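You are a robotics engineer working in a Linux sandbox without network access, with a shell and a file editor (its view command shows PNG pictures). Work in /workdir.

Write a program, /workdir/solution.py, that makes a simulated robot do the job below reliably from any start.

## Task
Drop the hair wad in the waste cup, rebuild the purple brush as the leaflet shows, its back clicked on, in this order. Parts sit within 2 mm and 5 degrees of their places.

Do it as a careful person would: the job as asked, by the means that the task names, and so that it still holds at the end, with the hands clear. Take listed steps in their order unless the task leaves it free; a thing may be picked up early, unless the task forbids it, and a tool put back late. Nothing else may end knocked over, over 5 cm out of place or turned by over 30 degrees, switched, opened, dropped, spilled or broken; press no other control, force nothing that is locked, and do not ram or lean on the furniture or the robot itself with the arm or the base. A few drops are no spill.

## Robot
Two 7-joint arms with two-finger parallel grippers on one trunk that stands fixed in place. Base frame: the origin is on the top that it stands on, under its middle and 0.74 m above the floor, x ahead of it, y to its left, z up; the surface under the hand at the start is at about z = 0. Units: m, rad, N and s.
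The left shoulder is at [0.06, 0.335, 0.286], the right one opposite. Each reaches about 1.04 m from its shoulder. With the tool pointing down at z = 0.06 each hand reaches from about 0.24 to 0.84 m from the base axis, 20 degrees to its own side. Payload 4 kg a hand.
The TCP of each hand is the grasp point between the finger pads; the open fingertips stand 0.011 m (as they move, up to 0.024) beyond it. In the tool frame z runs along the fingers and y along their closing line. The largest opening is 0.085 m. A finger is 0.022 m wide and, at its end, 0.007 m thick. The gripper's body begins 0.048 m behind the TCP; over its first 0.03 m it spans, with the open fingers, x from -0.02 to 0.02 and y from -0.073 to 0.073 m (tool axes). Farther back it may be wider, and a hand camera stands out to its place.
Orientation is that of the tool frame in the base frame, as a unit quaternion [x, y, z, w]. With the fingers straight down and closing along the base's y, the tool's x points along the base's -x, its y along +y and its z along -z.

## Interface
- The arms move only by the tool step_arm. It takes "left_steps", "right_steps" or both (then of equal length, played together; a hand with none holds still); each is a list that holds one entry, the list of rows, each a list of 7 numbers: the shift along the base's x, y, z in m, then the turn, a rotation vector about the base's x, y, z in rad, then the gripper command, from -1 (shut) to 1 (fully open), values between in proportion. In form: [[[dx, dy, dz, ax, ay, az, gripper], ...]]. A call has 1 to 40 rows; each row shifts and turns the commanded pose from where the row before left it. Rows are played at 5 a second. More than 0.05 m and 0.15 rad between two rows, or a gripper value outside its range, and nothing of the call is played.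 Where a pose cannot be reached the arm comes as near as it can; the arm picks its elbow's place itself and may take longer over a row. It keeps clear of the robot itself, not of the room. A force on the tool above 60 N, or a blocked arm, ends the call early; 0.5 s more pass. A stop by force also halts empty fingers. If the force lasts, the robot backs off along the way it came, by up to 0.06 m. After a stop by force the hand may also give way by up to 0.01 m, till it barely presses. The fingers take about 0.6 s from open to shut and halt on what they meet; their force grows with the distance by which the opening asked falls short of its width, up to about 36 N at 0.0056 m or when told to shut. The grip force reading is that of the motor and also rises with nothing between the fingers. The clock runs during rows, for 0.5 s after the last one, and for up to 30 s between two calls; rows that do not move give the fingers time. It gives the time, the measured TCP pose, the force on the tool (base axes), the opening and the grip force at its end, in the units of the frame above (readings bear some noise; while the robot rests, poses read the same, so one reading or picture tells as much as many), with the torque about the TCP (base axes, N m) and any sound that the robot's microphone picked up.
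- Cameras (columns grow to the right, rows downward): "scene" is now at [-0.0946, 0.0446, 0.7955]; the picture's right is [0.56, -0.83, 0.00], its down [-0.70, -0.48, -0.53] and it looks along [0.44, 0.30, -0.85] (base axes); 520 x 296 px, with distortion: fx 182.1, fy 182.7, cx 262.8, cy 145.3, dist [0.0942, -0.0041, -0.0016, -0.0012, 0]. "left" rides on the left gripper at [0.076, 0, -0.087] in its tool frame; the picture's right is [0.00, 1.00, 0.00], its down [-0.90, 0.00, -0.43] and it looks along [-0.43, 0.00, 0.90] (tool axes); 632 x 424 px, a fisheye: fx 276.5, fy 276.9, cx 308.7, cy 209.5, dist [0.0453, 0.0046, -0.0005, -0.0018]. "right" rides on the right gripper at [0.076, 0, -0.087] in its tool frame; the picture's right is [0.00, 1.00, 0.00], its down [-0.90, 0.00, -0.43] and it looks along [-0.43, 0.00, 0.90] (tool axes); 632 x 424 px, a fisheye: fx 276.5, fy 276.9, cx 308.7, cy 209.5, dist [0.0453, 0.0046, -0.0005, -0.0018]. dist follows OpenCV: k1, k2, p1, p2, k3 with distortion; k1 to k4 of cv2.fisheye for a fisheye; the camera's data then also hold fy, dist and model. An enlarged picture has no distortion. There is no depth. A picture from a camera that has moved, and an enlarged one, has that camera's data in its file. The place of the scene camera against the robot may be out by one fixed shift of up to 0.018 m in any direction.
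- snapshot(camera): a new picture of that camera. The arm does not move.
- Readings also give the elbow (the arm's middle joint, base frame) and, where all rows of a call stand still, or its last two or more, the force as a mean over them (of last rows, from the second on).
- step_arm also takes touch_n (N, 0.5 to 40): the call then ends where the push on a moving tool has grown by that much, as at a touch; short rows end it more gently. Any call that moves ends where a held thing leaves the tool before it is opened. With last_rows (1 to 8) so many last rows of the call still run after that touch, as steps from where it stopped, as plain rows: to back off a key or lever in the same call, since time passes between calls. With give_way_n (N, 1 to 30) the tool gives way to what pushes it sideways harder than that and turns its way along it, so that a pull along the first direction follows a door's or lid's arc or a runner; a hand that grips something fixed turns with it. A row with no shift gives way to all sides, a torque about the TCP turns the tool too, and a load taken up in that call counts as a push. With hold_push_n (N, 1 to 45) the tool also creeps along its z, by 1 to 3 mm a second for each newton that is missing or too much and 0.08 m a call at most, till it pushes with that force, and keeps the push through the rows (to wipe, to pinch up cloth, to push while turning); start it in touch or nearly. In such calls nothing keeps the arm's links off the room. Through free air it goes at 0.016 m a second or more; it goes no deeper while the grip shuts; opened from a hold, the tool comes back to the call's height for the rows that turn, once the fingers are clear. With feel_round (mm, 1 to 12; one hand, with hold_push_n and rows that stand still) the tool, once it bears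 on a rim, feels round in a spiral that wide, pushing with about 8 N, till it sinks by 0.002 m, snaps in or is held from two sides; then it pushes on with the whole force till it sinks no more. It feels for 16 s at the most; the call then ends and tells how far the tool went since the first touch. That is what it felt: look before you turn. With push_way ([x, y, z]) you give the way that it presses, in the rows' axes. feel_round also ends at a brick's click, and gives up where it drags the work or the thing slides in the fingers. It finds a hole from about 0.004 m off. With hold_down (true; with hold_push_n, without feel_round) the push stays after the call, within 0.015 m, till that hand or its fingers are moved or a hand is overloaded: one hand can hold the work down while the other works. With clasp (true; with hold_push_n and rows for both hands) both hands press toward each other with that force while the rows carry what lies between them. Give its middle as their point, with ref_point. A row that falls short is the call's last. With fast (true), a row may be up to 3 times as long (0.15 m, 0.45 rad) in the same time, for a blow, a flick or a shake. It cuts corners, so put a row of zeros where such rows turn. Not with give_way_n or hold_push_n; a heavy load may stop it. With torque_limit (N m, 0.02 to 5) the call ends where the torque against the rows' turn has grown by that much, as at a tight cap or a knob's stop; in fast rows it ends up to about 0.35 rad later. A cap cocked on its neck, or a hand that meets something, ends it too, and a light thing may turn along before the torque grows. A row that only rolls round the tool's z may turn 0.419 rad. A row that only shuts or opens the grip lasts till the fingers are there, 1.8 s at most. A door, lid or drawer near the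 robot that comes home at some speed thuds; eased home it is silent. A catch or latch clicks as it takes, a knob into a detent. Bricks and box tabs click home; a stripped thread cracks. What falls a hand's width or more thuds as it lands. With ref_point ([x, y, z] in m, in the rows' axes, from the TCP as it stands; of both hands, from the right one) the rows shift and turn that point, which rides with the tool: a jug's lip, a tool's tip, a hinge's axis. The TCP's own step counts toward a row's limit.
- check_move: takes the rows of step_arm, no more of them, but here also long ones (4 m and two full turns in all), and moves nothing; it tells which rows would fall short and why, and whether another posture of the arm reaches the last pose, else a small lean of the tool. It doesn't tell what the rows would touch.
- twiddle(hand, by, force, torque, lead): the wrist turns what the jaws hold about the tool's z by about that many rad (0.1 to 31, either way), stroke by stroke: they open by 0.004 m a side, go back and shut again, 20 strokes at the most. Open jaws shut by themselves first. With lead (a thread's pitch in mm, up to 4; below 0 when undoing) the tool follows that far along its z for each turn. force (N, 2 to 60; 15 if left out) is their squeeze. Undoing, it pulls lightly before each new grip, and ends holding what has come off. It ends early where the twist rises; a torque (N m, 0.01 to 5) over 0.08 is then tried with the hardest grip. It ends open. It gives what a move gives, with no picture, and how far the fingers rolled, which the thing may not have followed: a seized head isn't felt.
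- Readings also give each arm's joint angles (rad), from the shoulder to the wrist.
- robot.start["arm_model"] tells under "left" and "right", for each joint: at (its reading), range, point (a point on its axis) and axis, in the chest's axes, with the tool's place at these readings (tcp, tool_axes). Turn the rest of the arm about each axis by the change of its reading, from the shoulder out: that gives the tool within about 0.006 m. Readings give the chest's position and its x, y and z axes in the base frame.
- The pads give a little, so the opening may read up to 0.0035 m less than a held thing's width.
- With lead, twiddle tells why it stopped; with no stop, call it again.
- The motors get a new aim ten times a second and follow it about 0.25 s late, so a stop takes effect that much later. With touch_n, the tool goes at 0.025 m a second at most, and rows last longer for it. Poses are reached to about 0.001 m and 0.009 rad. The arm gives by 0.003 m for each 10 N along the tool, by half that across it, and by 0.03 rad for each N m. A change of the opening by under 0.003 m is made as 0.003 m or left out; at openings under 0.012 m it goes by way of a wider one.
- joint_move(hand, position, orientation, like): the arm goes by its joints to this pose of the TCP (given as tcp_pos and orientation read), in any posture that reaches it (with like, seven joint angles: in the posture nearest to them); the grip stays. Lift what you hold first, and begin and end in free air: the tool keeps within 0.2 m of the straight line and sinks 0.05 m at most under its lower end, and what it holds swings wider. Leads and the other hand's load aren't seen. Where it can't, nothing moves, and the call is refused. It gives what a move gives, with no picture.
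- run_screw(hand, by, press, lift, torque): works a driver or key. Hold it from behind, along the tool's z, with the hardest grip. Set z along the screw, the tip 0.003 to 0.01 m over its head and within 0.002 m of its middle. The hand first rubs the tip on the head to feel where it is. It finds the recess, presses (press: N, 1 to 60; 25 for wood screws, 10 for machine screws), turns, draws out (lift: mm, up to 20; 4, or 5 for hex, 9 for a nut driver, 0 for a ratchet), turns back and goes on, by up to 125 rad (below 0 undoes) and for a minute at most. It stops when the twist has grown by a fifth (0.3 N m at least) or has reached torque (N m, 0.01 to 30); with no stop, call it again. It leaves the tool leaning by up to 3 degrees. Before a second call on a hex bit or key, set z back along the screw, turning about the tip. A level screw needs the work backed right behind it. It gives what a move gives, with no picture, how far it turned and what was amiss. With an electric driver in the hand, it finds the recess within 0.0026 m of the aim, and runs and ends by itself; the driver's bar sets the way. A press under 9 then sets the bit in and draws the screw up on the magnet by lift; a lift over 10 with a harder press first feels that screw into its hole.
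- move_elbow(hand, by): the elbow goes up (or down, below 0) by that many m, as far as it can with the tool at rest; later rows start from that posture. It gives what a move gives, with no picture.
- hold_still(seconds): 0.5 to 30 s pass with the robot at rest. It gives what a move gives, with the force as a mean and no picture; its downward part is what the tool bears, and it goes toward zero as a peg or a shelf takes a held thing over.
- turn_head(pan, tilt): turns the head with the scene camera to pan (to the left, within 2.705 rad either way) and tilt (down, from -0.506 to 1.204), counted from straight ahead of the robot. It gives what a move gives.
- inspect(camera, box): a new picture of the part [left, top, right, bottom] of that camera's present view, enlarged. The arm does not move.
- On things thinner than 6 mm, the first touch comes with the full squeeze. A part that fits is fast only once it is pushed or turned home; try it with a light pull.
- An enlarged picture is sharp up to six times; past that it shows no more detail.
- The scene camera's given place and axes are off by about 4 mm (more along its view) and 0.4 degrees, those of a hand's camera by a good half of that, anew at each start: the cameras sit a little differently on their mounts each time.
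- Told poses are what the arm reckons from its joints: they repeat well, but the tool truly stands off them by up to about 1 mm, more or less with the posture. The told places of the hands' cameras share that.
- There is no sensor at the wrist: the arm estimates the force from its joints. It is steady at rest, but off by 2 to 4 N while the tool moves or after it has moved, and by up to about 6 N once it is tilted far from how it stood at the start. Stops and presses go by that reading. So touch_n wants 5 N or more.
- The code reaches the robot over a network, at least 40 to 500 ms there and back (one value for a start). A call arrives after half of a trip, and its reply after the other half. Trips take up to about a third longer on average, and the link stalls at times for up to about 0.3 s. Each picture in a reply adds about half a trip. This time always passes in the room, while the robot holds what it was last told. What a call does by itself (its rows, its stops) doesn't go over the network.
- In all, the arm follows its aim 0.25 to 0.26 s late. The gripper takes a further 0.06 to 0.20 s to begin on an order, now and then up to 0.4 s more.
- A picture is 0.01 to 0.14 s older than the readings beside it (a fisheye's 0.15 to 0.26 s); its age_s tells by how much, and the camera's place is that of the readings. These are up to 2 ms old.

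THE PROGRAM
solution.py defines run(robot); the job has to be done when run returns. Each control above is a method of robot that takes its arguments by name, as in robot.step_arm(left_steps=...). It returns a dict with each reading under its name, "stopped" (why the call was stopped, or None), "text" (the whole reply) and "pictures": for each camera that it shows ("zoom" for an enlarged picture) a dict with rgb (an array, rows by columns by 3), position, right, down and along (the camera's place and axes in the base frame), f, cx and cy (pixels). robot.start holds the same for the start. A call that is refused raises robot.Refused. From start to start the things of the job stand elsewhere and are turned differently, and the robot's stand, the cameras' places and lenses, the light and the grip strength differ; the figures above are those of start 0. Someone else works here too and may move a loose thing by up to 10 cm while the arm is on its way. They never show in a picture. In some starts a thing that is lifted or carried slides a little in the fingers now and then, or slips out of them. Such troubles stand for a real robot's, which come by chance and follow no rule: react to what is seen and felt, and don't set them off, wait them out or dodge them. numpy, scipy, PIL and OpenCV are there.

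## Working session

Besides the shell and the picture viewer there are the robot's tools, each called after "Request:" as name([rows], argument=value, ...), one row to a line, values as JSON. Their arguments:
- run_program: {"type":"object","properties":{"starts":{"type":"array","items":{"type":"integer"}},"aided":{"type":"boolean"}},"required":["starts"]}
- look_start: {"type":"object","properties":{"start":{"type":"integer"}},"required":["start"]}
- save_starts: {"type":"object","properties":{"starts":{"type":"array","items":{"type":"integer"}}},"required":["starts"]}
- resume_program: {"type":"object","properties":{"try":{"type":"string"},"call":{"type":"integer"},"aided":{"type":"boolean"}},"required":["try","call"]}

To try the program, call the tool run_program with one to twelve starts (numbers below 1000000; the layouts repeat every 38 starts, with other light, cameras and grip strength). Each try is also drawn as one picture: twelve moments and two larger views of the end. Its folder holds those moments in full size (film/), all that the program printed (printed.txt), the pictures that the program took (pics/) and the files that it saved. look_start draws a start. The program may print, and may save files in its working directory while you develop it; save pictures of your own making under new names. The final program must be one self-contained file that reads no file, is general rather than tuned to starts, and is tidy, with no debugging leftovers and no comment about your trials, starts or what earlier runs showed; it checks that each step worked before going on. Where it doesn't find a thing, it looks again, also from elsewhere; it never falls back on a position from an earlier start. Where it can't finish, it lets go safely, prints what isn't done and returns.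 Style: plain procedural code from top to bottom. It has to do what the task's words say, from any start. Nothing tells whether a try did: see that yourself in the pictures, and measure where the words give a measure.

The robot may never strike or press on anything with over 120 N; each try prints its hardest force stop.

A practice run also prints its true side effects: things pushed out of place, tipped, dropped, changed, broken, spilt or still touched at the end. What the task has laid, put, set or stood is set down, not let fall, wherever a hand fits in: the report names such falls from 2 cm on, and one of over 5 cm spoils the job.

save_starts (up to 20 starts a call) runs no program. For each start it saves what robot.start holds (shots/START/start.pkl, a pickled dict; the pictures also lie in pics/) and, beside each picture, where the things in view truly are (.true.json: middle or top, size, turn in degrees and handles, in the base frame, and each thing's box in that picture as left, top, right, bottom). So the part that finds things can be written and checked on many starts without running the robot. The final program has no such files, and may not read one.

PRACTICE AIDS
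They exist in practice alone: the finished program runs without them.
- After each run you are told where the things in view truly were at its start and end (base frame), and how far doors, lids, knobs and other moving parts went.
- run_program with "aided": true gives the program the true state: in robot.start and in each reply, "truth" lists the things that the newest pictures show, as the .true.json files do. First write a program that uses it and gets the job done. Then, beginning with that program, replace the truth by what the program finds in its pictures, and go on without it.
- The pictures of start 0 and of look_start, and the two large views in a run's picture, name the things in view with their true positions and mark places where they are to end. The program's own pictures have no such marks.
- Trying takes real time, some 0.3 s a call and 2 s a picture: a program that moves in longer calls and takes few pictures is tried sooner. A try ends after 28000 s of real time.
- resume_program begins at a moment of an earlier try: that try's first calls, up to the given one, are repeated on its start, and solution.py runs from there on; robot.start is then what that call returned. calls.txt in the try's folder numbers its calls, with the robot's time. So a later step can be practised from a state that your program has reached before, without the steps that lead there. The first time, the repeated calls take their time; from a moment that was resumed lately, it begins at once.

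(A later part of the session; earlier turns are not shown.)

```bash
cd /workdir; cat src/c_plan.py
```

```text
# ---------------------------------------------------------------- the table and what is on it

def floor(points):
    """The height of the frame, the board or the table under these points."""
    if "frame" not in SEEN:
        return BOARD_TOP
    x, y, _ = np.moveaxis(within(SEEN["frame"], points), -1, 0)
    return np.select([slab(x, y, 0.049, 0.029), slab(x, y + 0.055, 0.35, 0.12, -0.0445)], [0.04, BOARD_TOP], 0.0)


def holder(index):
    """The pose of the middle of a row that stands in a holder, with x pointing away from the frame."""
    return nudged(SEEN["frame"], np.array([0.0355 - 0.042 * index, -0.107, -0.0125, 0, 0, -np.pi / 2]))


def handle():
    return shifted(SEEN["frame"], SEEN["frame"][1] @ [-0.115, 0.0, 0.003]), (0.066, 0.015, 0.009)


def obstacles(name):
    """Boxes (pose, half sizes) round the fixtures, and round the loose things other than this one."""
    frame = SEEN["frame"]
    boxes = [((at(frame, middle), frame[1]), half) for middle, half in [
        ([0.0, 0.0, -0.09], (1.0, 1.0, 0.05)),                      # the table
        ([-0.0445, -0.055, -0.04], (0.35, 0.12, 0.012)),            # the board
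        ([0.0, 0.0, -0.014], (0.055, 0.034, 0.014)),                # the cradle
        ([-0.13, 0.0, -0.014], (0.016, 0.021, 0.017))]]             # the handle's rest
    boxes += [(shifted(holder(index), -0.0155 * UP), (0.0425, 0.0055, 0.013)) for index in range(10)]
    boxes += [(holder(index), HALF["row"]) for index in STOCK] + [handle()]
    for other in set(SEEN) - {name, "frame"}:
        for middle, yaw, half in SHAPES.get(other) or [(np.zeros(3), 0, HALF[other])]:
            boxes.append((attached(SEEN[other], (middle, yawed(yaw))), half))
    return boxes


def gap(points, boxes):
    """The least distance of each set of points from boxes; below zero inside one."""
    return np.min([np.max(np.abs(within(pose, points)) - half, axis=-1).min(-1) for pose, half in boxes], axis=0)


def leaflet_gap(points):
    """The least distance of points from the space behind the board where the leaflet's tent stands."""
    x, y, z = np.moveaxis(within(SEEN["frame"], points), -1, 0)
    return np.max([y + 0.205 + 0.364 * z, z - 0.235, -0.375 - x], axis=0).min()


def overlaps(name, pose):
    """Whether a thing at this pose would run into others, and so must lie on top of them."""
    if name not in HALF or "frame" not in SEEN:
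        return False
    return gap(at(pose, block(HALF[name], 21) * [0.9, 0.4, 0] + 0.004 * UP), obstacles(name)) < 0


# ---------------------------------------------------------------- moving about and looking round

def route(hand, pose, height):
    """The stops on the way to a pose: up to a height, across, and down. A way that passes the
    board's end takes the hand, or its load, over the middle of that end, well clear of the leaflet."""
    stops = [shifted(end, UP * max(0.0, height - end[0][2])) for end in (tcp(hand), pose)]
    if "frame" in SEEN:
        gate, load = at(SEEN["frame"], [-0.43, -0.055, 0.0]), HELD[hand].load if hand in HELD else np.zeros(3)
        if (stops[0][0][1] > gate[1] + 0.1) != (stops[1][0][1] > gate[1] + 0.1):
            passing = min(poses_between(hand, *stops, 0.01), key=lambda stop: abs(stop[0][1] - gate[1]))
            stops.insert(1, shifted(passing, [min(0.0, gate[0] - at(passing, load)[0]), 0.0, 0.0]))
    return stops + [pose]


def has_way(robot, hand, *stops):
    """Whether the robot's own joints and body let a hand go by these stops."""
    poses = path(hand, stops, 0.04)
    rows = rows_along(poses[:-1:len(poses) // 39 + 1] + poses[-1:])
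    return "every row is in reach" in robot.check_move(**steps(hand, rows))["text"]


def travel(robot, hand, pose, height=0.13):
    """Take a hand to a pose, crossing at a height, and keep the arm's elbow up."""
    if hand not in HELD and abs(NOW[hand + "_joint angles"][2]) > 2:
        unfold(robot, hand, (REST[hand], leaning(0)))
    if not go(robot, hand, *route(hand, pose, height)):
        why = NOW["stopped"]
        go(robot, hand, shifted(tcp(hand), 0.03 * UP))
        raise Setback(why)
    if np.linalg.norm(tcp(hand)[0] - pose[0]) > 0.01:
        if hand not in HELD:
            unfold(robot, hand, (REST[hand], leaning(0)))
        raise Setback(f"the {hand} hand fell short")
    if abs(NOW[hand + "_joint angles"][2]) > 0.8:
        NOW.update(robot.move_elbow(hand=hand, by=0.3))


def rest(robot, hand):
    if np.linalg.norm(tcp(hand)[0] - REST[hand]) > 0.02:
        travel(robot, hand, (REST[hand], leaning(0)), 0.16)


def viewpoint(pose, lean, distance):
    """The left tool's pose that shows a thing clear of the fingers and their load, from as near as
    arm and leaflet allow; with that distance."""
    R, shape = pose[1] @ leaning(lean), hand_points(OPENING["left"])
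    sight = unit(np.array([-0.05 if "left" in HELD else -0.27, 0.0, 1.0]))
    for far in np.arange(distance, 0.4, 0.01):
        tool = pose[0] - R @ (CAMERA + far * sight), R
        if reachable("left", tool) and leaflet_gap(at(tool, shape)) > 0:
            return far, tool
    return np.inf, None


def go_to_view(robot, pose, distance, yaws=(0, 180), leans=(0, 15, -15, 30)):
    """Bring the left camera over a thing, from the best of these sides and with the best of these leans.
    Tells whether the arm gets there."""
    rest(robot, "right")
    options = [(*viewpoint((pose[0], pose[1] @ yawed(yaw)), lean, distance), lean) for yaw in yaws for lean in leans]
    for _, tool, _ in sorted(options, key=lambda option: option[0] + 0.0015 * abs(option[2] - leans[0])):
        if tool is not None and has_way(robot, "left", *route("left", tool, 0.13)):
            travel(robot, "left", tool)
            return True
    return False


def survey(robot, names, spots=((0.335, 0.47), (0.335, 0.12), (0.4, 0.7), (0.45, -0.1), (0.27, 0.3), (0.45, 0.3))):
    """Look over the table from above, from one spot after another, till these things are seen."""
    for x, y in spots:
        missing = [name for name in names if name not in SEEN]
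        if not missing:
            return
        rest(robot, "right")
        travel(robot, "left", (np.array([x, y, 0.27]), leaning(0)))
        picture = look(robot)
        for name in missing:
            pose = search(picture, name, np.array([x, y, 0.0]), 0.3)
            if pose is not None:
                SEEN[name] = pose
    missing = [name for name in names if name not in SEEN]
    if missing:
        raise Setback("not found: " + ", ".join(missing))


def find(robot, name, distance=0.2):
    """Look at a thing from close by, following it if it is not where it was."""
    for _ in range(4):
        survey(robot, [name])
        before = SEEN.pop(name)
        go_to_view(robot, (before[0], yawed(yaw_of(before[1]))), distance)
        picture = look(robot)
        if name == "cushion" and "back" in SEEN:
            SEEN["back"] = search(picture, "back", before[0], 0.13) or SEEN["back"]
        pose = search(picture, name, before[0], 0.13)
        if pose is not None:
            SEEN[name] = pose
            if np.linalg.norm((pose[0] - before[0])[:2]) < 0.025:
                return pose
    raise Setback(f"lost sight of the {name}")


def find_brush(robot):
    """The yellow brush's pose; where it overlaps other things, views from both its sides give its height and slope."""
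    level = find(robot, "brush", 0.26)
    resting = np.r_[level[0][:2], floor(level[0]) + 0.015], level[1]
    if gap(at(resting, block((0.11, 0.02, 0.011), 31)), obstacles("brush")) > 0:
        return level
    eyes, rays, normals = [], [], []
    for yaws in (90, 60, 120), (-90, -60, -120):
        if not go_to_view(robot, level, 0.26, yaws, (10, -5)):
            return level
        picture = look(robot)
        pose = search(picture, "brush", level[0], 0.06)
        if pose is None:
            return level
        eyes.append(camera_pose(picture)[0])
        rays.append(pose[0] - eyes[-1])
        normals.append(np.cross(rays[-1], pose[1][:, 0]))
    lengths = np.linalg.lstsq(np.c_[rays[0], -rays[1]], eyes[1] - eyes[0], rcond=None)[0]
    along = unit(np.cross(*normals))
    along *= np.sign(along @ level[1][:, 0])
    across = unit(np.cross(UP, along))
    SEEN["brush"] = np.mean(eyes + lengths[:, None] * rays, axis=0), np.c_[along, across, np.cross(along, across)]
    return SEEN["brush"]


def views_round(robot, point, take_picture):
    """Pictures of a point from three sides."""
    grip(robot, "left", 0.085)
    pictures = []
    for yaw in -120, 0, 120:
        go_to_view(robot, (point, yawed(yaw)), 0.2, (0, 20, -20), (15, 0, -15))
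        pictures.append(take_picture(robot))
    return pictures


def locate(robot, name):
    """The pose of the wad, the cushion or the back, however it lies."""
    near = np.r_[find(robot, name)[0][:2], 0.03]
    SEEN[name] = loose_box(views_round(robot, near, look), name, near)
    return SEEN[name]


def calibrate(robot):
    """Find the empty frame's exact place, and how the left camera sits on its mount, from views all round."""
    frame, pictures = SEEN["frame"], []
    views = (180, -10, 0.18, 0.0), (-90, 15, 0.17, -0.085), (-90, 15, 0.17, 0.085), (0, LEAN, 0.15, 0.0)
    for yaw, lean, distance, aside in views:
        tool = viewpoint((at(frame, [aside, 0.0, 0.0]), frame[1] @ yawed(yaw)), lean, distance)[1]
        if tool is not None:
            travel(robot, "left", tool, 0.1)
            pictures.append(look_closely(robot, at(frame, block((0.06, 0.04, 0.0)))))
    pose, mount, share = fit(pictures, "frame", frame, [0.01, 0.01, 0.0003, 0.001, 0.001, 0.05],
                             (0.006, 0.004, 0.002, 0.001, 0.001), np.array([0.003] * 3 + [0.004] * 3))
    if share < 0.6:
        del SEEN["frame"]
        try:
            survey(robot, ["frame"])
        finally:
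            SEEN.setdefault("frame", frame)
        raise Setback("the views of the frame don't agree")
    SEEN["frame"], MOUNT[:] = pose, mount


def free_spot(robot, name):
    """A place for a thing on the bare table beside the board, long enough for the brush, that both hands reach."""
    beside = at(SEEN["frame"], [-0.5, -0.18, 0.0]) * [1, 1, 0]
    rest(robot, "right")
    travel(robot, "left", (beside + [-0.03, 0.03, 0.27], leaning(0)))
    picture = look(robot)
    for x, y in sorted(product(np.arange(-4, 5) * 0.02, np.arange(-10, 2) * 0.02), key=np.linalg.norm):
        spot = beside + [x, y, 0.0]
        area = spot + block((0.13, 0.07, 0.0), 30)
        pixels = project(picture, area)[None].astype(np.float32)
        littered = cv2.remap(tint_map(picture, "litter"), pixels, None, cv2.INTER_LINEAR) * in_view(picture, pixels)
        if name in SEEN:
            littered *= gap(area[:, None], [(SEEN[name], HALF[name])]) > 0.03
        far_end = spot + [0.08, 0.0, 0.05], leaning(0)
        if littered.mean() < 0.004 and not floor(area).any() and reachable("left", far_end):
            return spot
    raise Setback("no free place on the table")


# ---------------------------------------------------------------- taking and putting down

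def fingertip(opening):
    """How far the fingertips stand beyond the TCP."""
    return np.sqrt(0.057 ** 2 - (opening / 2 - 0.0063) ** 2) - 0.033


def hand_points(opening):
    """Points in the tool frame on the fingers, which thicken from their tips on, and on knuckles, camera and wrist."""
    places = product(np.linspace(-0.011, 0.011, 5), (-1, 1), (0.0, 0.5, 1.0), (0.0, 0.008, 0.018, 0.03, 0.045))
    fingers = [[x, side * (opening / 2 + y * (0.007 + 0.45 * back)), fingertip(opening) - back]
               for x, side, y, back in places]
    knuckles = product((-0.02, 0.02), np.linspace(-1, 1, 5) * (0.056 + 0.2 * opening), [-0.055])
    return np.array([*fingers, *knuckles, *product([0.1], (-0.02, 0.02), [-0.085]),
                     *product((-0.04, 0.04), (-0.04, 0.04), (-0.1, -0.2))])


def gripping(pose, point, lean, width):
    """The tool's pose with its fingertips, shut on this width, at a point of a thing."""
    R = pose[1] @ leaning(lean)
    return at(pose, point) - R[:, 2] * fingertip(width), R


def approaches(axis):
    """Tool orientations that close about along an axis, each with what speaks against it and its skew."""
    for levelling, lean, side in product((0.0, 0.5, 1.0), np.radians(np.arange(-45, 46, 7.5)), (-1, 1)):
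        closing = side * unit(axis * [1, 1, 1.001 - levelling])
        along = turn(closing * lean) @ unit(closing * closing[2] - UP)
        skew = np.linalg.norm(np.cross(axis, closing))
        if skew < 0.45 and along[2] < -0.7 and (skew > 0.05 or not levelling):
            yield 12 * skew ** 2 + 2 * np.arccos(-along[2]), skew, np.c_[np.cross(closing, along), closing, along]


def grasps_on(pose, axis, points, opening, widths, slack=0.0, cost=0.0):
    """The left hand's grasps that close along one of a thing's own axes, the fingertips 7 mm past one of its points."""
    grasps, width, asides = [], np.mean(widths), [0.0] if axis else [0.0, -0.007, 0.007]
    for (awkward, skew, R), point, aside in product(approaches(pose[1][:, axis]), points, asides):
        tool = at(pose, point) + R @ [aside, 0.0, skew * width / 2 + 0.007 - fingertip(width)], R
        grasps.append(Grasp(cost + awkward + 35 * (abs(point[0]) + abs(aside)), "left", tool, opening, widths, slack))
    return grasps


def swept(opening, width):
    """Points in the tool frame that the hand passes as it comes down open and shuts to a width."""
    return np.concatenate([hand_points(opening) - [0.0, 0.0, back] for back in (0.008, 0.02, 0.035)]
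                          + [hand_points(narrower) for narrower in np.linspace(opening, width, 5)])


def best_grasp(robot, name, grasps):
    """The best of these grasps that is in reach and leaves room for the hand, or None."""
    grasps = [grasp for grasp in grasps if all(reachable(grasp.hand, backed(grasp.tool, back)) for back in (0.0, 0.04))]
    shapes = {sizes: swept(*sizes) for sizes in {(grasp.opening, grasp.widths[0]) for grasp in grasps}}
    boxes, marks, ranked = obstacles(name), 0.04 * np.eye(3), []
    for grasp in grasps:
        points = at(backed(grasp.tool, grasp.slack), shapes[grasp.opening, grasp.widths[0]])
        room = gap(points, boxes)
        misses = sum(np.abs(at(grasp.tool, marks) - at(tool, marks)).max() < 0.015 for tool in MISSED)
        if room > 0.001:
            crowding = 500 * max(0.0, 0.008 - room) + 200 * max(0.0, -leaflet_gap(points))
            ranked.append(grasp._replace(cost=grasp.cost + crowding + 1.5 * misses))
    for _ in range(min(len(ranked), 40)):
        best = min(ranked, key=lambda grasp: grasp.cost)
        if has_way(robot, best.hand, *route(best.hand, backed(best.tool, 0.04), 0.13), best.tool):
            return best
        ranked = [grasp._replace(cost=grasp.cost + np.allclose(grasp.tool[1], best.tool[1]))
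                  for grasp in ranked if grasp is not best]
    return None


def holds(hand):
    return HELD[hand].widths[0] < NOW[hand + "_gripper_width"] < HELD[hand].widths[1]


def let_go(robot, hand, opening):
    HELD.pop(hand, None)
    grip(robot, hand, opening)
    go(robot, hand, backed(tcp(hand), 0.045), step=0.015)


def close_on(robot, grasp):
    """Come down along the fingers and grip."""
    hand, tool = grasp.hand, grasp.tool
    grip(robot, hand, grasp.opening)
    nearby = np.linalg.norm((tool[0] - tcp(hand)[0])[:2]) < 0.025 and np.allclose(tool[1], tcp(hand)[1], atol=0.3)
    travel(robot, hand, backed(tool, 0.04), 0.0 if nearby else 0.13)
    touched = not go(robot, hand, tool, step=0.005, touch_n=7)
    if within(tool, tcp(hand)[0])[2] > -max(0.004, grasp.slack):
        growth = fingertip(np.mean(grasp.widths)) - fingertip(grasp.opening) - 0.0015
        if touched and growth > 0.001:
            go(robot, hand, backed(tcp(hand), growth))
        HELD[hand] = grasp
        grip(robot, hand, 0.0)
        if holds(hand):
            return
    MISSED.append(tool)
    let_go(robot, hand, grasp.opening)
    raise Setback(f"the {hand} hand missed its grip")


def room_at(name, pose, boxes):
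    """The room that there is for the open fingers round a thing that comes to lie flat at a pose."""
    place, yaw = pose[0], yaw_of(pose[1])
    if name == "row":
        place, yaw = at(pose, [0.0, 0.0, 0.014]), yaw + 90
    tools = [gripping((place, yawed(yaw)), point, 0, 0.085)
             for point in grid((-0.007, 0.0, 0.007), [floor(place) + 0.007 - place[2]])]
    room = gap(np.array([at(tool, hand_points(0.085)) for tool in tools]), boxes).max()
    return min(room, 0.006) - max(0.0, 0.21 - reach("left", tools[1])) / 6


def rate_shove(name, pose, point, shift, boxes):
    """What speaks against shoving a point of a thing by a shift: a blocked way, and lack of room at its end."""
    lever = (point - pose[0]) * [1, 1, 0]
    spin = np.cross(lever, shift) / (lever @ lever + 0.024 ** 2)
    way = [attached((point + t * shift, turn(t * spin)), (pose[0] - point, pose[1])) for t in np.linspace(0, 1, 9)]
    long_axes = np.diag(HALF[name])[np.argsort(HALF[name])[1:]]
    sheet = np.array(list(product(np.linspace(-1, 1, 9), np.linspace(-1, 1, 21)))) @ long_axes
    rubbing = gap(np.array([at(passed, sheet) for passed in way])[..., None, :], boxes)
    blocked = np.logical_or.accumulate(np.any((rubbing < -0.001) & (rubbing[0] > -0.001), axis=1)).mean()
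    return (10 * (leaflet_gap(at(way[-1], sheet)) < 0) + (10 + 200 * blocked) * np.linalg.norm(shift) + abs(spin[2])
            - 300 * room_at(name, way[-1], boxes))


def shoves(name, pose):
    """Ways to shove a thing by its rim with the left hand's shut fingertips, as grasps whose load is the shift."""
    points, shape = at(pose, block(HALF[name], 21)), hand_points(0.0)
    boxes = [box for box in obstacles(name) if gap(points, [box]) < 0.12]
    for heading, aside, sideways in product(range(0, 360, 30), np.arange(-2, 3) * 0.015, (0, 90)):
        lane = pose[0], yawed(yaw_of(pose[1]) + heading)
        ahead = within(lane, points)
        ahead = ahead[np.abs(ahead[:, 1] - aside) < 0.009]
        if not len(ahead):
            continue
        x, y, z = ahead[np.argmin(ahead[:, 0] - 0.1 * ahead[:, 2])]
        tools = [gripping((at(lane, [x - 0.014, aside, z - depth]), lane[1] @ yawed(sideways)), np.zeros(3), 0, 0.0)
                 for depth in np.arange(7, 1, -1) * 0.001]
        for far in 0.02, 0.035, 0.055, 0.09:
            shift = far * lane[1][:, 0]
            passed = np.linspace(0, 1, int(far / 0.009))[:, None, None] * shift
            while tools and gap(at(tools[0], shape) + passed, boxes).min() < 0.0007:
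                del tools[0]
            if tools:
                cost = rate_shove(name, pose, at(lane, [x, y, z]), shift * (1 - 0.005 / far), boxes) - 0.2 * len(tools)
                for R in tools[0][1], yawed(180) @ tools[0][1]:
                    yield Grasp(cost, "left", (tools[0][0], R), 0.0, (0.0, 0.0), 0.007, shift)


def shove(robot, name, pose):
    """Shove a thing that can't be gripped where it lies toward a place where it can."""
    ways = [way for way in shoves(name, pose) if reachable("left", shifted(way.tool, way.load))]
    best = best_grasp(robot, name, ways)
    if best is not None:
        MISSED.append(best.tool)
        grip(robot, "left", 0.0)
        travel(robot, "left", backed(best.tool, 0.04))
        go(robot, "left", best.tool, step=0.003, touch_n=6)
        go(robot, "left", shifted(tcp("left"), best.load), step=0.003, touch_n=5)
        TRAIL[:] = pose[0] + best.load
        let_go(robot, "left", 0.0)


def take(robot, name, pose, grasps):
    """Grip a thing with the best of these grasps; gives the hand, and the thing's pose in its tool frame."""
    grasp = best_grasp(robot, name, grasps)
    if grasp is None:
        shove(robot, name, pose)
        raise Setback(f"no room to grip the {name} where it lay")
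    close_on(robot, grasp._replace(load=within(grasp.tool, pose[0])))
    return grasp.hand, relative(tcp(grasp.hand), pose)


def ease_up(robot, hand, name):
    """Raise what a hand holds by 3 cm. Where it is caught on something, leave it there."""
    before = tcp(hand)
    go(robot, hand, shifted(before, 0.002 * UP))
    free = go(robot, hand, shifted(before, 0.03 * UP), step=0.004, touch_n=7)
    if not holds(hand):
        raise Setback(f"the {name} slipped out")
    if not free:
        MISSED.append(before)
        go(robot, hand, before, step=0.004, touch_n=7)
        let_go(robot, hand, HELD[hand].opening)
        raise Setback(f"the {name} did not come up")


def lift(robot, hand, name, pose):
    """Lift a gripped thing, drawing it out first where it lies under the handle."""
    (bar, half), points = handle(), at(pose, block(HALF[name], 21))
    low = points[points[:, 2] < bar[0][2] - half[2]]
    if len(low) and gap(low * [1, 1, 0] + bar[0] * UP, [(bar, half)]) < 0.003:
        nearest = at(bar, [np.clip(within(bar, pose[0])[0], -half[0], half[0]), 0, 0])
        raised = shifted(tcp(hand), 0.002 * UP)
        go(robot, hand, raised, shifted(raised, 0.025 * unit((pose[0] - nearest) * [1, 1, 0])), step=0.005, touch_n=8)
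    ease_up(robot, hand, name)


def carry(robot, hand, name, pose, height):
    """Travel with a thing in the hand; it counts as unseen from here on."""
    SEEN.pop(name, None)
    if holds(hand):
        travel(robot, hand, pose, height)
    if not holds(hand):
        raise Setback(f"the {name} slipped out")


def set_down(robot, hand, tool):
    """Lower what is held to about a tool pose, till it touches, and let go."""
    if go(robot, hand, shifted(tool, 0.012 * UP), step=0.005, touch_n=8):
        go(robot, hand, shifted(tool, -0.012 * UP), step=0.002, touch_n=6)
    let_go(robot, hand, HELD[hand].opening)


def put_back(robot):
    """Set down whatever the hands still hold where they took it."""
    for hand, grasp in list(HELD.items()):
        if grip(robot, hand, 0.0) > grasp.widths[0] / 2:
            go(robot, hand, *route(hand, shifted(grasp.tool, 0.04 * UP), 0.11))
            set_down(robot, hand, grasp.tool)
        HELD.pop(hand, None)
```

```bash
cd /workdir; for s in 11 36; do echo == $s; grep -n -i -E "fit_back|setback|snap|INJECT|back" runs/044_start$s/log.txt | head -40 | cut -c1-220; done; cat runs/044_start11/printed.txt | tail -20
```

```text
== 11
5:#7 t23 search back None s0.37 T[([285, 58, 19], -103.0, 0)]
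6:#10 t28 search back [284.0 58.0 20.0] y76.0 t0.0 s0.82 T[([285, 58, 19], -103.0, 0)]
9:#27 t53 search back None s0.38 T[([285, 58, 19], -103.0, 0)]
27:#75 t0 INJECT row 0 [275.6 424.6 97.2] y90.1 t168.6
28:#76 SETBACK in sink the row slipped out 
29:#76 SETBACK in fit_row the row slipped out 
30:#77 t138 put_back None
67:#209 t0 INJECT row 5 [302.1 422.1 105.8] y51.5 t171.4
68:#210 SETBACK in fit_row injected 
69:#211 t340 put_back None
101:#348 t0 INJECT row 5 [407.6 228.7 104.7] y-0.2 t167.9
102:#348 SETBACK in fit_row the row slipped out 
103:#349 t569 put_back None
122:#432 t718 search back [285.0 58.0 20.0] y76.0 t0.0 s0.92 T[([285, 58, 19], -103.0, 0)]
123:#434 t719 fit back [285.3 58.4 18.9] y76.5 t0.5 share 1.00 guess [285.0 58.0 20.0] y76.0 t0.0 T[([285, 58, 19], -103.0, 0)]
125:#435 t719 best_grasp back of 2: ('left', 2.8, '[286.0 62.3 37.2] y76.4 t168.3', 0.05)
129:   moved #448 purple brush back [0.285, 0.058, 0.019] [0.207, 0.42, 0.106] -90.0 1
130:#448 t742 fit back [207.2 419.4 105.9] y90.0 t0.3 share 0.87 guess [206.7 420.2 106.4] y89.9 t0.5 T[([207, 420, 106], -90.0, 1)]
132:#456 SETBACK in fit_back the back did not click on 
133:#456 t754 put_back None
134:   moved #460 purple brush back [0.207, 0.42, 0.106] [0.295, 0.42, 0.048] -91.0 0
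135:#460 t756 search back [295.2 419.6 48.0] y90.0 t0.0 s0.86 T[([295, 420, 48], -91.0, 0)]
136:#462 t758 fit back [295.4 419.9 48.8] y89.3 t1.2 share 0.92 guess [295.2 419.6 48.0] y90.0 t0.0 T[([295, 420, 48], -91.0, 0)]
137:#462 t758 fit back [295.4 419.9 48.8] y89.3 t1.2 share 0.92 guess [295.4 419.9 48.8] y89.3 t1.2 T[([295, 420, 48], -91.0, 0)]
139:#462 t758 best_grasp back of 2: None
141:#469 t768 search back [294.4 419.9 48.0] y90.0 t0.0 s0.86 T[([295, 420, 48], -91.0, 0)]
142:#471 t770 fit back [295.3 420.2 49.0] y89.3 t0.7 share 0.93 guess [294.4 419.9 48.0] y90.0 t0.0 T[([295, 420, 48], -91.0, 0)]
143:#471 t770 fit back [295.3 420.2 49.0] y89.3 t0.7 share 0.93 guess [295.3 420.2 49.0] y89.3 t0.7 T[([295, 420, 48], -91.0, 0)]
145:#472 t774 best_grasp back of 1456: None
146:#473 t774 best_grasp back of 559: ('left', -1.3, '[338.2 404.7 73.0] y179.3 t180.0', 0.0)
148:#479 SETBACK in lay_out no room to grip the back where it lay 
149:#479 SETBACK in fit_back no room to grip the back where it lay 
150:#479 t793 put_back None
151:#483 t798 search back [294.3 419.2 48.0] y90.0 t0.0 s0.87 T[([295, 420, 48], -91.0, 0)]
152:#485 t799 fit back [294.5 420.1 49.0] y89.3 t0.8 share 0.83 guess [294.3 419.2 48.0] y90.0 t0.0 T[([295, 420, 48], -91.0, 0)]
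153:#485 t799 fit back [294.5 420.1 49.0] y89.3 t1.1 share 0.83 guess [294.5 420.1 49.0] y89.3 t0.8 T[([295, 420, 48], -91.0, 0)]
155:#485 t799 best_grasp back of 2: None
157:#492 t810 search back [294.5 419.1 48.0] y90.0 t0.0 s0.87 T[([295, 420, 48], -91.0, 0)]
158:#494 t811 fit back [294.6 419.9 48.9] y89.3 t0.5 share 0.89 guess [294.5 419.1 48.0] y90.0 t0.0 T[([295, 420, 48], -91.0, 0)]
159:#494 t811 fit back [294.6 419.9 48.9] y89.3 t0.7 share 0.92 guess [294.6 419.9 48.9] y89.3 t0.5 T[([295, 420, 48], -91.0, 0)]
== 36
5:#7 t23 search back None s0.34 T[([145, 145, 15], -18.0, 8)]
6:#11 t30 search back [134.5 143.8 8.0] y160.0 t0.0 s0.88 T[([145, 145, 15], -18.0, 8)]
9:#27 t57 search back [162.9 134.2 8.0] y80.0 t0.0 s0.60 T[([145, 145, 15], -18.0, 8)]
26:#73 t0 INJECT row 10 [229.2 474.3 104.8] y83.5 t169.0
27:#74 SETBACK in fit_row injected 
28:#75 t123 put_back None
78:#281 t0 INJECT row 9 [253.8 474.7 106.2] y77.0 t169.4
79:#282 SETBACK in fit_row injected 
80:#283 t434 put_back None
112:#417 t0 INJECT row 11 [265.0 474.4 107.0] y90.4 t167.9
113:#418 SETBACK in fit_row injected 
114:#419 t666 put_back None
132:#509 t826 search back [144.9 143.2 8.0] y161.0 t0.0 s0.82 T[([145, 145, 14], -18.0, 8)]
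133:#511 t827 fit back [145.2 143.3 12.3] y161.8 t6.5 share 0.84 guess [144.9 143.2 8.0] y161.0 t0.0 T[([145, 145, 14], -18.0, 8)]
134:#511 t827 fit back [145.1 143.3 12.5] y161.9 t8.8 share 0.79 guess [145.2 143.3 12.3] y161.8 t6.5 T[([145, 145, 14], -18.0, 8)]
136:#512 t827 best_grasp back of 2: ('left', 1.9, '[146.9 140.2 30.4] y-16.5 t169.1', 0.05)
138:#520 t841 search back [146.1 144.3 8.0] y163.0 t0.0 s0.73 T[([145, 145, 14], -18.0, 8)]
139:#522 t842 fit back [144.4 144.6 14.1] y162.0 t9.2 share 1.00 guess [146.1 144.3 8.0] y163.0 t0.0 T[([145, 145, 14], -18.0, 8)]
141:#524 t849 best_grasp back of 2688: ('right', -2.4, '[143.8 144.5 29.9] y162.5 t180.0', 0.05)
142:#530 SETBACK in close_on the right hand missed its grip [(526, 0.2494, 0.012, 0.0704, 0.0765, False), (527, 0.2493, 0.012, 0.0302, 0.0765, False), (528, 0.2494, 0.012, 0.0378, 0.0, False)]
143:#530 SETBACK in lay_out the right hand missed its grip 
144:#530 SETBACK in fit_back the right hand missed its grip 
145:#530 t867 put_back None
146:   moved #535 purple brush back [0.145, 0.145, 0.014] [0.116, 0.179, 0.007] -53.0 0
147:#535 t880 search back [115.4 178.6 8.0] y126.0 t0.0 s0.91 T[([116, 179, 7], -53.0, 0)]
148:#539 t886 search back [115.4 179.6 8.0] y127.0 t0.0 s0.93 T[([116, 179, 7], -53.0, 0)]
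149:#541 t887 fit back [114.4 180.5 6.0] y126.6 t3.4 share 1.00 guess [115.4 179.6 8.0] y127.0 t0.0 T[([116, 179, 7], -53.0, 0)]
151:#541 t887 best_grasp back of 2: None
153:#548 t895 search back [115.4 179.5 8.0] y127.0 t0.0 s0.93 T[([116, 179, 7], -53.0, 0)]
154:#550 t896 fit back [114.5 180.6 6.2] y126.6 t3.4 share 1.00 guess [115.4 179.5 8.0] y127.0 t0.0 T[([116, 179, 7], -53.0, 0)]
156:#553 t901 best_grasp back of 1456: ('right', -2.2, '[114.4 180.9 26.4] y126.6 t179.9', 0.05)
160:   moved #569 purple brush back [0.116, 0.179, 0.007] [0.427, -0.03, 0.007] -90.0 0
161:#569 t934 search back [425.7 -30.8 8.0] y90.0 t0.0 s0.90 T[([427, -30, 7], -90.0, 0)]
162:#571 t935 fit back [426.4 -30.3 6.3] y90.4 t0.2 share 1.00 guess [425.7 -30.8 8.0] y90.0 t0.0 T[([427, -30, 7], -90.0, 0)]
164:#572 t935 best_grasp back of 2: ('left', 2.7, '[426.4 -34.2 25.1] y-89.6 t168.2', 0.05)
168:   moved #585 purple brush back [0.427, -0.03, 0.007] [0.157, 0.471, 0.086] 90.0 0
169:#585 t964 fit back [156.2 471.3 85.6] y89.7 t0.6 share 0.87 guess [156.3 470.7 85.7] y90.1 t0.2 T[([157, 471, 86], 90.0, 0)]
171:#592 SETBACK in fit_back the back did not click on 
172:#592 t972 put_back None
173:   moved #596 purple brush back [0.157, 0.471, 0.086] [0.245, 0.47, 0.048] 90.0 0
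fit_row: the row slipped out
fit_row: injected
fit_row: the row slipped out
fit_back: the back did not click on
fit_back: no room to grip the back where it lay
fit_back: no room to grip the back where it lay
fit_back: no room to grip the back where it lay
fit_back: no room to grip the back where it lay
fit_back: no room to grip the back where it lay
fit_back: no room to grip the back where it lay
fit_back: no room to grip the back where it lay
fit_back: no room to grip the back where it lay
fit_back: no room to grip the back where it lay
fit_back: no room to grip the back where it lay
fit_back: no room to grip the back where it lay
ok [1, 1, 1, 1, 1, 1, 1, 1, 1, 1] False
```

```bash
cd /workdir; cat src/dev.py; cat tools/wl.sh; cat tools/t18.py; cat tools/build.sh
```

```text
# ======== dev hooks
import json, sys, time, pickle
def _f(p): return None if p is None else '[%.1f %.1f %.1f] y%.1f t%.1f'%(*(p[0]*1000),yaw_of(p[1]),tilt_of(p[1]))
TRUE={}; WALL={}; PICS=[]; BUDGET=950
def T(name):
    key={'cushion':'cushion','back':'brush back','brush':'hairbrush','wad':'wad','cup':'cup','frame':'handle','row':'pin row'}[name]
    return [([round(1000*c) for c in t.get('centre',[])],t.get('yaw'),t.get('tilt')) for k,v in TRUE.items() if key in k for t in v]
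def near_row(p): return min(T('row'),key=lambda t:np.linalg.norm(np.array(t[0])-1000*p)) if T('row') else None
def odd_rows(): return [t for t in T('row') if t[2]>3 or abs(t[0][2]-27)>1 and abs(t[0][2]-32)>1]
class Spy:
    def __init__(s,r): s.r=r; s.start=r.start; s.Refused=r.Refused; s.n=0; s.q=None; s.h=[]
    def __getattr__(s,k):
        f=getattr(s.r,k)
        def g(**a):
            if s.n>BUDGET: log('BUDGET'); raise SystemExit('budget')
            t0=time.time(); r=f(**a); s.n+=1; WALL[k]=WALL.get(k,0)+time.time()-t0
            if r.get('pictures'):
                d={}
                for t in r.get('truth',[]): d.setdefault(t['name'],[]).append(t)
                for n,v in d.items():
                    if n!="pin row" and n in TRUE and "centre" in v[0] and "centre" in TRUE[n][0] and np.abs(np.array(v[0]["centre"])-TRUE[n][0]["centre"]).max()>0.0015: log("   moved #%d"%s.n,n,TRUE[n][0]['centre'],v[0]['centre'],v[0].get('yaw'),v[0].get('tilt'))
                TRUE.update(d)
            if r.get('heard'): log('  #%d heard'%s.n,r['heard'])
            if r.get('stopped') and 'force on the tool changed' not in r['stopped']: log('  #%d stop'%s.n,r['stopped'][:60],r['left_tcp_pos'],r['left_gripper_width'],r['right_tcp_pos'][2])
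            if k=='move_elbow' and abs(r[a['hand']+'_joint angles'][2])>1: log('  #%d elbow'%s.n,a['hand'],r[a['hand']+'_joint angles'])
            if k=='step_arm': s.h=(s.h+[(s.n,r['left_tcp_pos'][2],r['left_gripper_width'],r['right_tcp_pos'][2],r['right_gripper_width'],bool(r['stopped']))])[-5:]
            s.q=r.get('left_joint angles',getattr(s,'q',None)) if k!='check_move' else s.q
            if k=='check_move':
                if 'every row' not in r['text']: log('  #%d check'%s.n,r['text'][:200].replace('\n',' | '))
                return r
            for l in r['text'].split('\n'):
                if 'short' in l.lower() or 'leant' in l.lower(): log('  #%d !!'%s.n,l[:150])
            return r
        return g
LOG=open('log.txt','w')
def log(*a): LOG.write(' '.join(str(x) for x in a)+'\n'); LOG.flush()
def wrap(name,show):
    f=globals()[name]
    def g(*a,**k):
        try: r=f(*a,**k)
        except Setback as e:
            log('#%d SETBACK in'%SPY.n,name,e,SPY.h[:3] if name=='close_on' else ''); raise
        t=show(a,r)
        if t is not None: log('#%d t%.0f'%(SPY.n,NOW['clock']),name,t)
        return r
    g.__name__=name
    globals()[name]=g
LAST=[0]
def _m(a,r):
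    LAST[0]=r[0]
wrap('match',_m)
def _keep(a,r):
    pickle.dump(dict({k:v for k,v in r.items() if k!='maps'},mount=MOUNT.copy(),truth=dict(TRUE),seen=dict(SEEN),stock=set(STOCK),tool=tcp('left'),width=NOW['left_gripper_width'],rgb=cv2.imencode('.png',r['rgb'])[1]),open('p%03d.pkl'%SPY.n,'wb'))
wrap('look',_keep); wrap('look_closely',_keep)
wrap('search',lambda a,r:'%s %s s%.2f T%s'%(a[1],_f(r),LAST[0],T(a[1])[:1] if a[1]!='row' else ''))
wrap('fit',lambda a,r:'%s %s share %.2f %s T%s'%(a[1],_f(r[0]),r[2],np.round(r[1]*1000,1) if len(a[0])>1 else 'guess '+_f(a[2]),T(a[1])[:1]))
def _e(a,r):
    c=r[0][0]
    return 'd%s r%s s%s c%s t%.1f T%s'%(np.round(within(a[1],r[0][0])*1000,1),np.round(np.degrees(turn_between(a[1][1],r[0][1])@a[1][1]),1),np.round(r[1],2),np.round(c*1000,1),tilt_of(r[0][1]),near_row(c))
wrap('fit_ends',_e)
wrap('close_on',lambda a,r:'%s %s w%s cost %.1f q%s'%(a[1].hand,_f(tcp(a[1].hand)),NOW[a[1].hand+'_gripper_width'],a[1].cost,np.round(NOW[a[1].hand+'_joint angles'][:3],1)))
wrap('best_grasp',lambda a,r:'%s of %d: %s'%(a[1],len(a[2]),r and (r.hand,round(float(r.cost),1),_f(r.tool),r.widths[0])))
wrap('loose_row',lambda a,r:'%s near %s T%s'%(r and '%s x%s z%s'%(np.round(r[0]*1000),np.round(r[1][:,0],2),np.round(r[1][:,2],2)),np.round(a[1][:2],2),odd_rows()))
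wrap('row_on_cushion',lambda a,r:r and np.round(r[0]*1000)); wrap('find_brush',lambda a,r:'%s T%s'%(_f(r),T('brush')[:1])); wrap('locate',lambda a,r:'%s %s T%s'%(a[1],_f(r),T(a[1])[:1]))
wrap('hand_over',lambda a,r:'ok'); wrap('shove',lambda a,r:np.round(TRAIL-a[2][0],3))
wrap('set_down',lambda a,r:'%s %s'%(a[1],_f(a[2])))
wrap('free_spot',lambda a,r:np.round(r,3))
wrap('wad_on',lambda a,r:'%s %.2f'%(r,LAST[0]))
wrap('wad_in_cup',lambda a,r:'%s T%s'%(r,T('wad')))
wrap('lying',lambda a,r:_f(r))
wrap('spine_at',lambda a,r:'%s T%s'%(_f(r),near_row(a[1][0])))
wrap('count_rows',lambda a,r:''.join('%d'%x for x in FILLED)+' '+str(odd_rows()))
for _n in 'get_ready strip_brush bin_wad follow_board return_brush fit_cushion fit_row fit_back put_back lay_out sink cushion_sits'.split(): wrap(_n,lambda a,r:str(r))
_run=run
def run(robot):
    global SPY
    SPY=Spy(robot)
    try: _run(SPY)
    finally: log('wall',{k:round(v) for k,v in WALL.items()},'cpu',round(time.process_time())); pickle.dump((SEEN,MOUNT,STOCK),open('state.pkl','wb'))
#!/bin/bash
# wl.sh run start from to : log lines between call numbers
awk -v a=$3 -v b=$4 '{ if (match($0,/#[0-9]+/)) n=substr($0,RSTART+1,RLENGTH-1)+0; if (n>=a && n<=b) print }' /workdir/runs/$1_start$2/log.txt | grep -v "put_back\|^wall\|moved #.*pin row\|moved #.*board\|moved #.*handle" | cut -c1-${W:-200}
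import sys,time; sys.path.insert(0,'/workdir/tools')
from ld import *
ims=[]
for a in sys.argv[1:]:
    d,n=a.split(':'); fs=[f for f in sorted(glob.glob(f'runs/{d}/p*.pkl'),key=lambda f:int(os.path.basename(f)[1:-4])) if int(os.path.basename(f)[1:-4])<=int(n)][-3:]
    ims+=[bright(pk(f)['rgb']) for f in fs]
tile(ims,3,w=420)
#!/bin/bash
# usage: build.sh last-file... ; always starts with the base files
cd /workdir/src; cat a_base.py b_see.py b2_comb.py c_plan.py d_wad.py e_parts.py f_rows.py "$@" > ../solution.py; python3 -m py_compile ../solution.py; python3 ../tools/names.py
```

```bash
cd /workdir; cat src/a_base.py
```

```text
"""Drop the hair wad in the waste cup, then rebuild the purple brush: cushion, ten pin rows, back.

A pose is a pair (position, rotation matrix) in the base frame. A thing's own x runs along its
length and its z is up. Lengths are in m; angles are in degrees where they are written as numbers.
"""
from collections import namedtuple
from itertools import product

import cv2
import numpy as np
from scipy.ndimage import gaussian_filter, gaussian_filter1d, map_coordinates
from scipy.optimize import least_squares
from scipy.spatial.transform import Rotation

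UP = np.array([0.0, 0.0, 1.0])
DOWN = np.diag([-1.0, 1.0, -1.0])
SHOULDER = {"left": np.array([0.06, 0.33, 0.286]), "right": np.array([0.06, -0.33, 0.286])}
WRIST = 0.3095                                  # from the wrist's centre to the TCP
NEAREST, FARTHEST = 0.252, 0.72                 # the wrist's reach from its shoulder
CAMERA = np.array([0.076, 0.0, -0.087])         # a hand camera's place in the tool frame

BOARD_TOP = 0.012
HALF = {"cushion": (0.0455, 0.026, 0.008), "back": (0.049, 0.029, 0.007), "row": (0.041, 0.002, 0.0155),
        "brush": (0.112, 0.022, 0.017), "wad": (0.04, 0.022, 0.004)}
# The things that are not one box, as several: (middle, yaw, half sizes).
SHAPES = {"brush": [((0.06, 0.0, 0.0), 0, (0.052, 0.024, 0.017)), ((-0.052, 0.0, -0.006), 0, (0.06, 0.015, 0.008))],
          "cup": [((0.0, 0.0, -0.025), yaw, (0.051, 0.021, 0.031)) for yaw in (0, 45, 90, 135)]}
TINTS = {"cushion": "red", "back": "purple", "wad": "hair"}
# Per thing: how high over its support it is looked for, and the least score that counts as seen.
LOOKS = {"frame": (0.028, 0.5), "cushion": (0.011, 0.4), "back": (0.008, 0.55),
         "brush": (0.014, 0.42), "wad": (0.008, 0.4), "cup": (0.055, 0.4)}
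NECK, WAD_ON_BRUSH = np.array([-0.012, 0.0, 0.0]), np.array([0.073, 0.0, 0.025])    # in the brush's frame
GRIPS = {"cushion": (0.04, 0.056), "back": (0.05, 0.062), "row": (0.002, 0.0055), "brush": (0.009, 0.031),
         "wad": (0.012, 0.058)}                 # the widths that show a thing to be held
SPINE = (0.08, 0.084)                           # the same for a row that is gripped by its spine's ends
LEAN = 12                                       # the left hand's lean over the frame, to keep its wrist in reach
REST = {"left": np.array([0.34, 0.6, 0.25]), "right": np.array([0.32, -0.36, 0.25])}

# A way to grip a thing: what speaks against it, the hand, its pose and opening on the way down, the
# widths that show a hold, by how much the fingertips may be stopped short by what lies below, and
# the thing's middle in the tool frame.
Grasp = namedtuple("Grasp", "cost hand tool opening widths slack load", defaults=[0.0, np.zeros(3)])

SEEN = {}                                       # each thing's pose as last seen
STOCK = set(range(10))                          # the holders whose rows have not been touched
FILLED = np.zeros(10, bool)                     # the cushion's slots that show a row
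NOW = {}                                        # the newest readings
SOUNDS = []                                     # what the microphone has picked up
HELD = {}                                       # for a hand that holds something, its grasp
MISSED = []                                     # the tool poses of grasps that failed
TRAIL = np.zeros(3)                             # where a held thing last was
OPENING = {"left": 0.085, "right": 0.085}       # the openings last asked for
MOUNT = np.zeros(6)                             # the left camera's shift and turn on its mount
RANDOM = np.random.default_rng(0)


class Setback(Exception):
    """A step went wrong, and may be tried again."""


# ---------------------------------------------------------------- poses

def turn(vector):
    return Rotation.from_rotvec(vector).as_matrix()


def turn_between(a, b):
    return Rotation.from_matrix(b @ a.T).as_rotvec()


def yawed(degrees):
    return turn(UP * np.radians(degrees))


def yaw_of(R):
    return np.degrees(np.arctan2(R[1, 0], R[0, 0]))


def tilt_of(R):
    return np.degrees(np.arccos(np.clip(R[2, 2], -1, 1)))


def leaning(degrees):
    """The tool over a thing, closing across it, with the camera and the wrist toward its +x."""
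    return yawed(180) @ turn([0, -np.radians(degrees), 0]) @ DOWN


def at(pose, points):
    """Points of a pose's own frame in the base frame."""
    return np.asarray(points, float) @ pose[1].T + pose[0]


def within(pose, points):
    """Points of the base frame in a pose's own frame."""
    return (np.asarray(points, float) - pose[0]) @ pose[1]


def shifted(pose, by):
    return pose[0] + by, pose[1]


def nudged(pose, change):
    """A pose shifted and turned in its own axes by six numbers."""
    return at(pose, change[:3]), pose[1] @ turn(change[3:])


def reversed_(pose):
    return pose[0], pose[1] @ yawed(180)


def backed(tool, distance):
    """A tool pose drawn back along the fingers."""
    return at(tool, [0, 0, -distance]), tool[1]


def relative(tool, pose):
    return within(tool, pose[0]), tool[1].T @ pose[1]


def attached(tool, held):
    """The pose of a thing that has a pose in the frame of a tool."""
    return at(tool, held[0]), tool[1] @ held[1]


def carrying(held, pose):
    """The tool's pose that brings a thing, held at a pose in the tool frame, to a pose."""
    R = pose[1] @ held[1].T
    return pose[0] - R @ held[0], R


def unit(vector):
    return vector / np.linalg.norm(vector)


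def block(half, count=9):
    """A grid of points that fills a box."""
    return np.stack(np.meshgrid(*[np.linspace(-1, 1, n) for n in (count, count, 3)]), -1).reshape(-1, 3) * half


def grid(along, heights):
    """Points in the upright plane through a thing's length, from its middle."""
    return np.array([[x, 0.0, z] for x in along for z in heights])


# ---------------------------------------------------------------- arms

def tcp(hand):
    return np.array(NOW[hand + "_tcp_pos"], float), Rotation.from_quat(NOW[hand + "_orientation"]).as_matrix()


def wrist(hand, pose):
    return at(pose, [0, 0, -WRIST]) - SHOULDER[hand]


def reach(hand, pose):
    return np.linalg.norm(wrist(hand, pose))


def bearing(hand, pose):
    return np.arctan2(*wrist(hand, pose)[1::-1])


def roll_and_lean(hand, pose):
    """The tool's turn about the vertical, wound as the last joint's range allows, and its lean."""
    axis = np.cross(-UP, pose[1][:, 2])
    sine = np.linalg.norm(axis)
    lean = axis * np.arctan2(sine, -pose[1][2, 2]) / max(sine, 1e-9)
    roll = np.radians(yaw_of(turn(-lean) @ pose[1] @ DOWN)) - bearing(hand, pose)
    return roll % (2 * np.pi) - 2 * np.pi + bearing(hand, pose), lean


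def reachable(hand, pose):
    unwound = np.degrees(bearing(hand, pose) - roll_and_lean(hand, pose)[0])
    return NEAREST < reach(hand, pose) < FARTHEST and 15 < unwound < 345


def rows_along(poses):
    return [np.r_[b[0] - a[0], turn_between(a[1], b[1])] for a, b in zip(poses, poses[1:])]


def poses_between(hand, start, end, step):
    """Poses a row apart along a straight line, bowed out where the wrist would come too near its shoulder."""
    (roll0, lean0), (roll1, lean1) = roll_and_lean(hand, start), roll_and_lean(hand, end)
    nearest = min(NEAREST + 0.004, reach(hand, start), reach(hand, end))
    swing = abs(roll1 - roll0) + np.linalg.norm(lean1 - lean0)
    count = int(max(np.linalg.norm(end[0] - start[0]) / step, swing / 0.14)) + 1
    while True:
        poses = []
        for t in np.arange(1, count) / count:
            R = turn(lean0 + t * (lean1 - lean0)) @ turn(UP * (roll0 + t * (roll1 - roll0))) @ DOWN
            pose = start[0] + t * (end[0] - start[0]), R
            while reach(hand, pose) < nearest - 0.001:
                pose = shifted(pose, 0.002 * unit(wrist(hand, pose) * [1, 1, 0]))
            poses.append(pose)
        if np.all(np.linalg.norm(np.reshape(rows_along([start, *poses, end]), (-1, 2, 3)), axis=2) < [0.049, 0.148]):
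            return poses + [end]
        count += 1


def path(hand, stops, step):
    poses = [tcp(hand)]
    for stop in stops:
        if stop is stops[-1] or np.abs(rows_along([poses[-1], stop])).max() > 0.002:
            poses += poses_between(hand, poses[-1], stop, step)
    return poses


def steps(hand, rows):
    command = float(np.clip(2 * OPENING[hand] / 0.085 - 1, -1, 1))
    return {hand + "_steps": [[[float(v) for v in row] + [command] for row in rows]]}


def play(robot, hand, rows, **options):
    """Play rows; tell whether all of them ran."""
    for first in range(0, len(rows), 40):
        reply = robot.step_arm(**steps(hand, rows[first:first + 40]), **options)
        NOW.update(reply)
        SOUNDS.append(str(reply.get("heard")))
        if hand in HELD:
            TRAIL[:] = tcp(hand)[0]
        if NOW["stopped"]:
            return False
    return True


def heard(*words):
    return any(word in sound for word in words for sound in SOUNDS)


def go(robot, hand, *stops, step=0.04, **options):
    return play(robot, hand, rows_along(path(hand, stops, step)), **options)


def grip(robot, hand, opening):
    OPENING[hand] = opening
    play(robot, hand, [np.zeros(6)])
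    return NOW[hand + "_gripper_width"]


def unfold(robot, hand, pose):
    """Come down from the wall shelf, then go to a pose in the plain, elbow-up posture."""
    down = (pose[0] - tcp(hand)[0]) * [1, 0, 1]
    play(robot, hand, [np.r_[down / 8, 0, 0, 0]] * 8)
    side = -1 if hand == "left" else 1
    spin = np.pi - bearing(hand, pose) + roll_and_lean(hand, pose)[0]
    posture = [side * bearing(hand, pose), 0.2, 0.0, 1.7, 0.0, 1.25, side * spin]
    NOW.update(robot.joint_move(hand=hand, position=pose[0].tolist(), like=[float(q) for q in posture],
                                orientation=Rotation.from_matrix(pose[1]).as_quat().tolist()))
    if NOW["stopped"]:
        raise Setback(NOW["stopped"])
```

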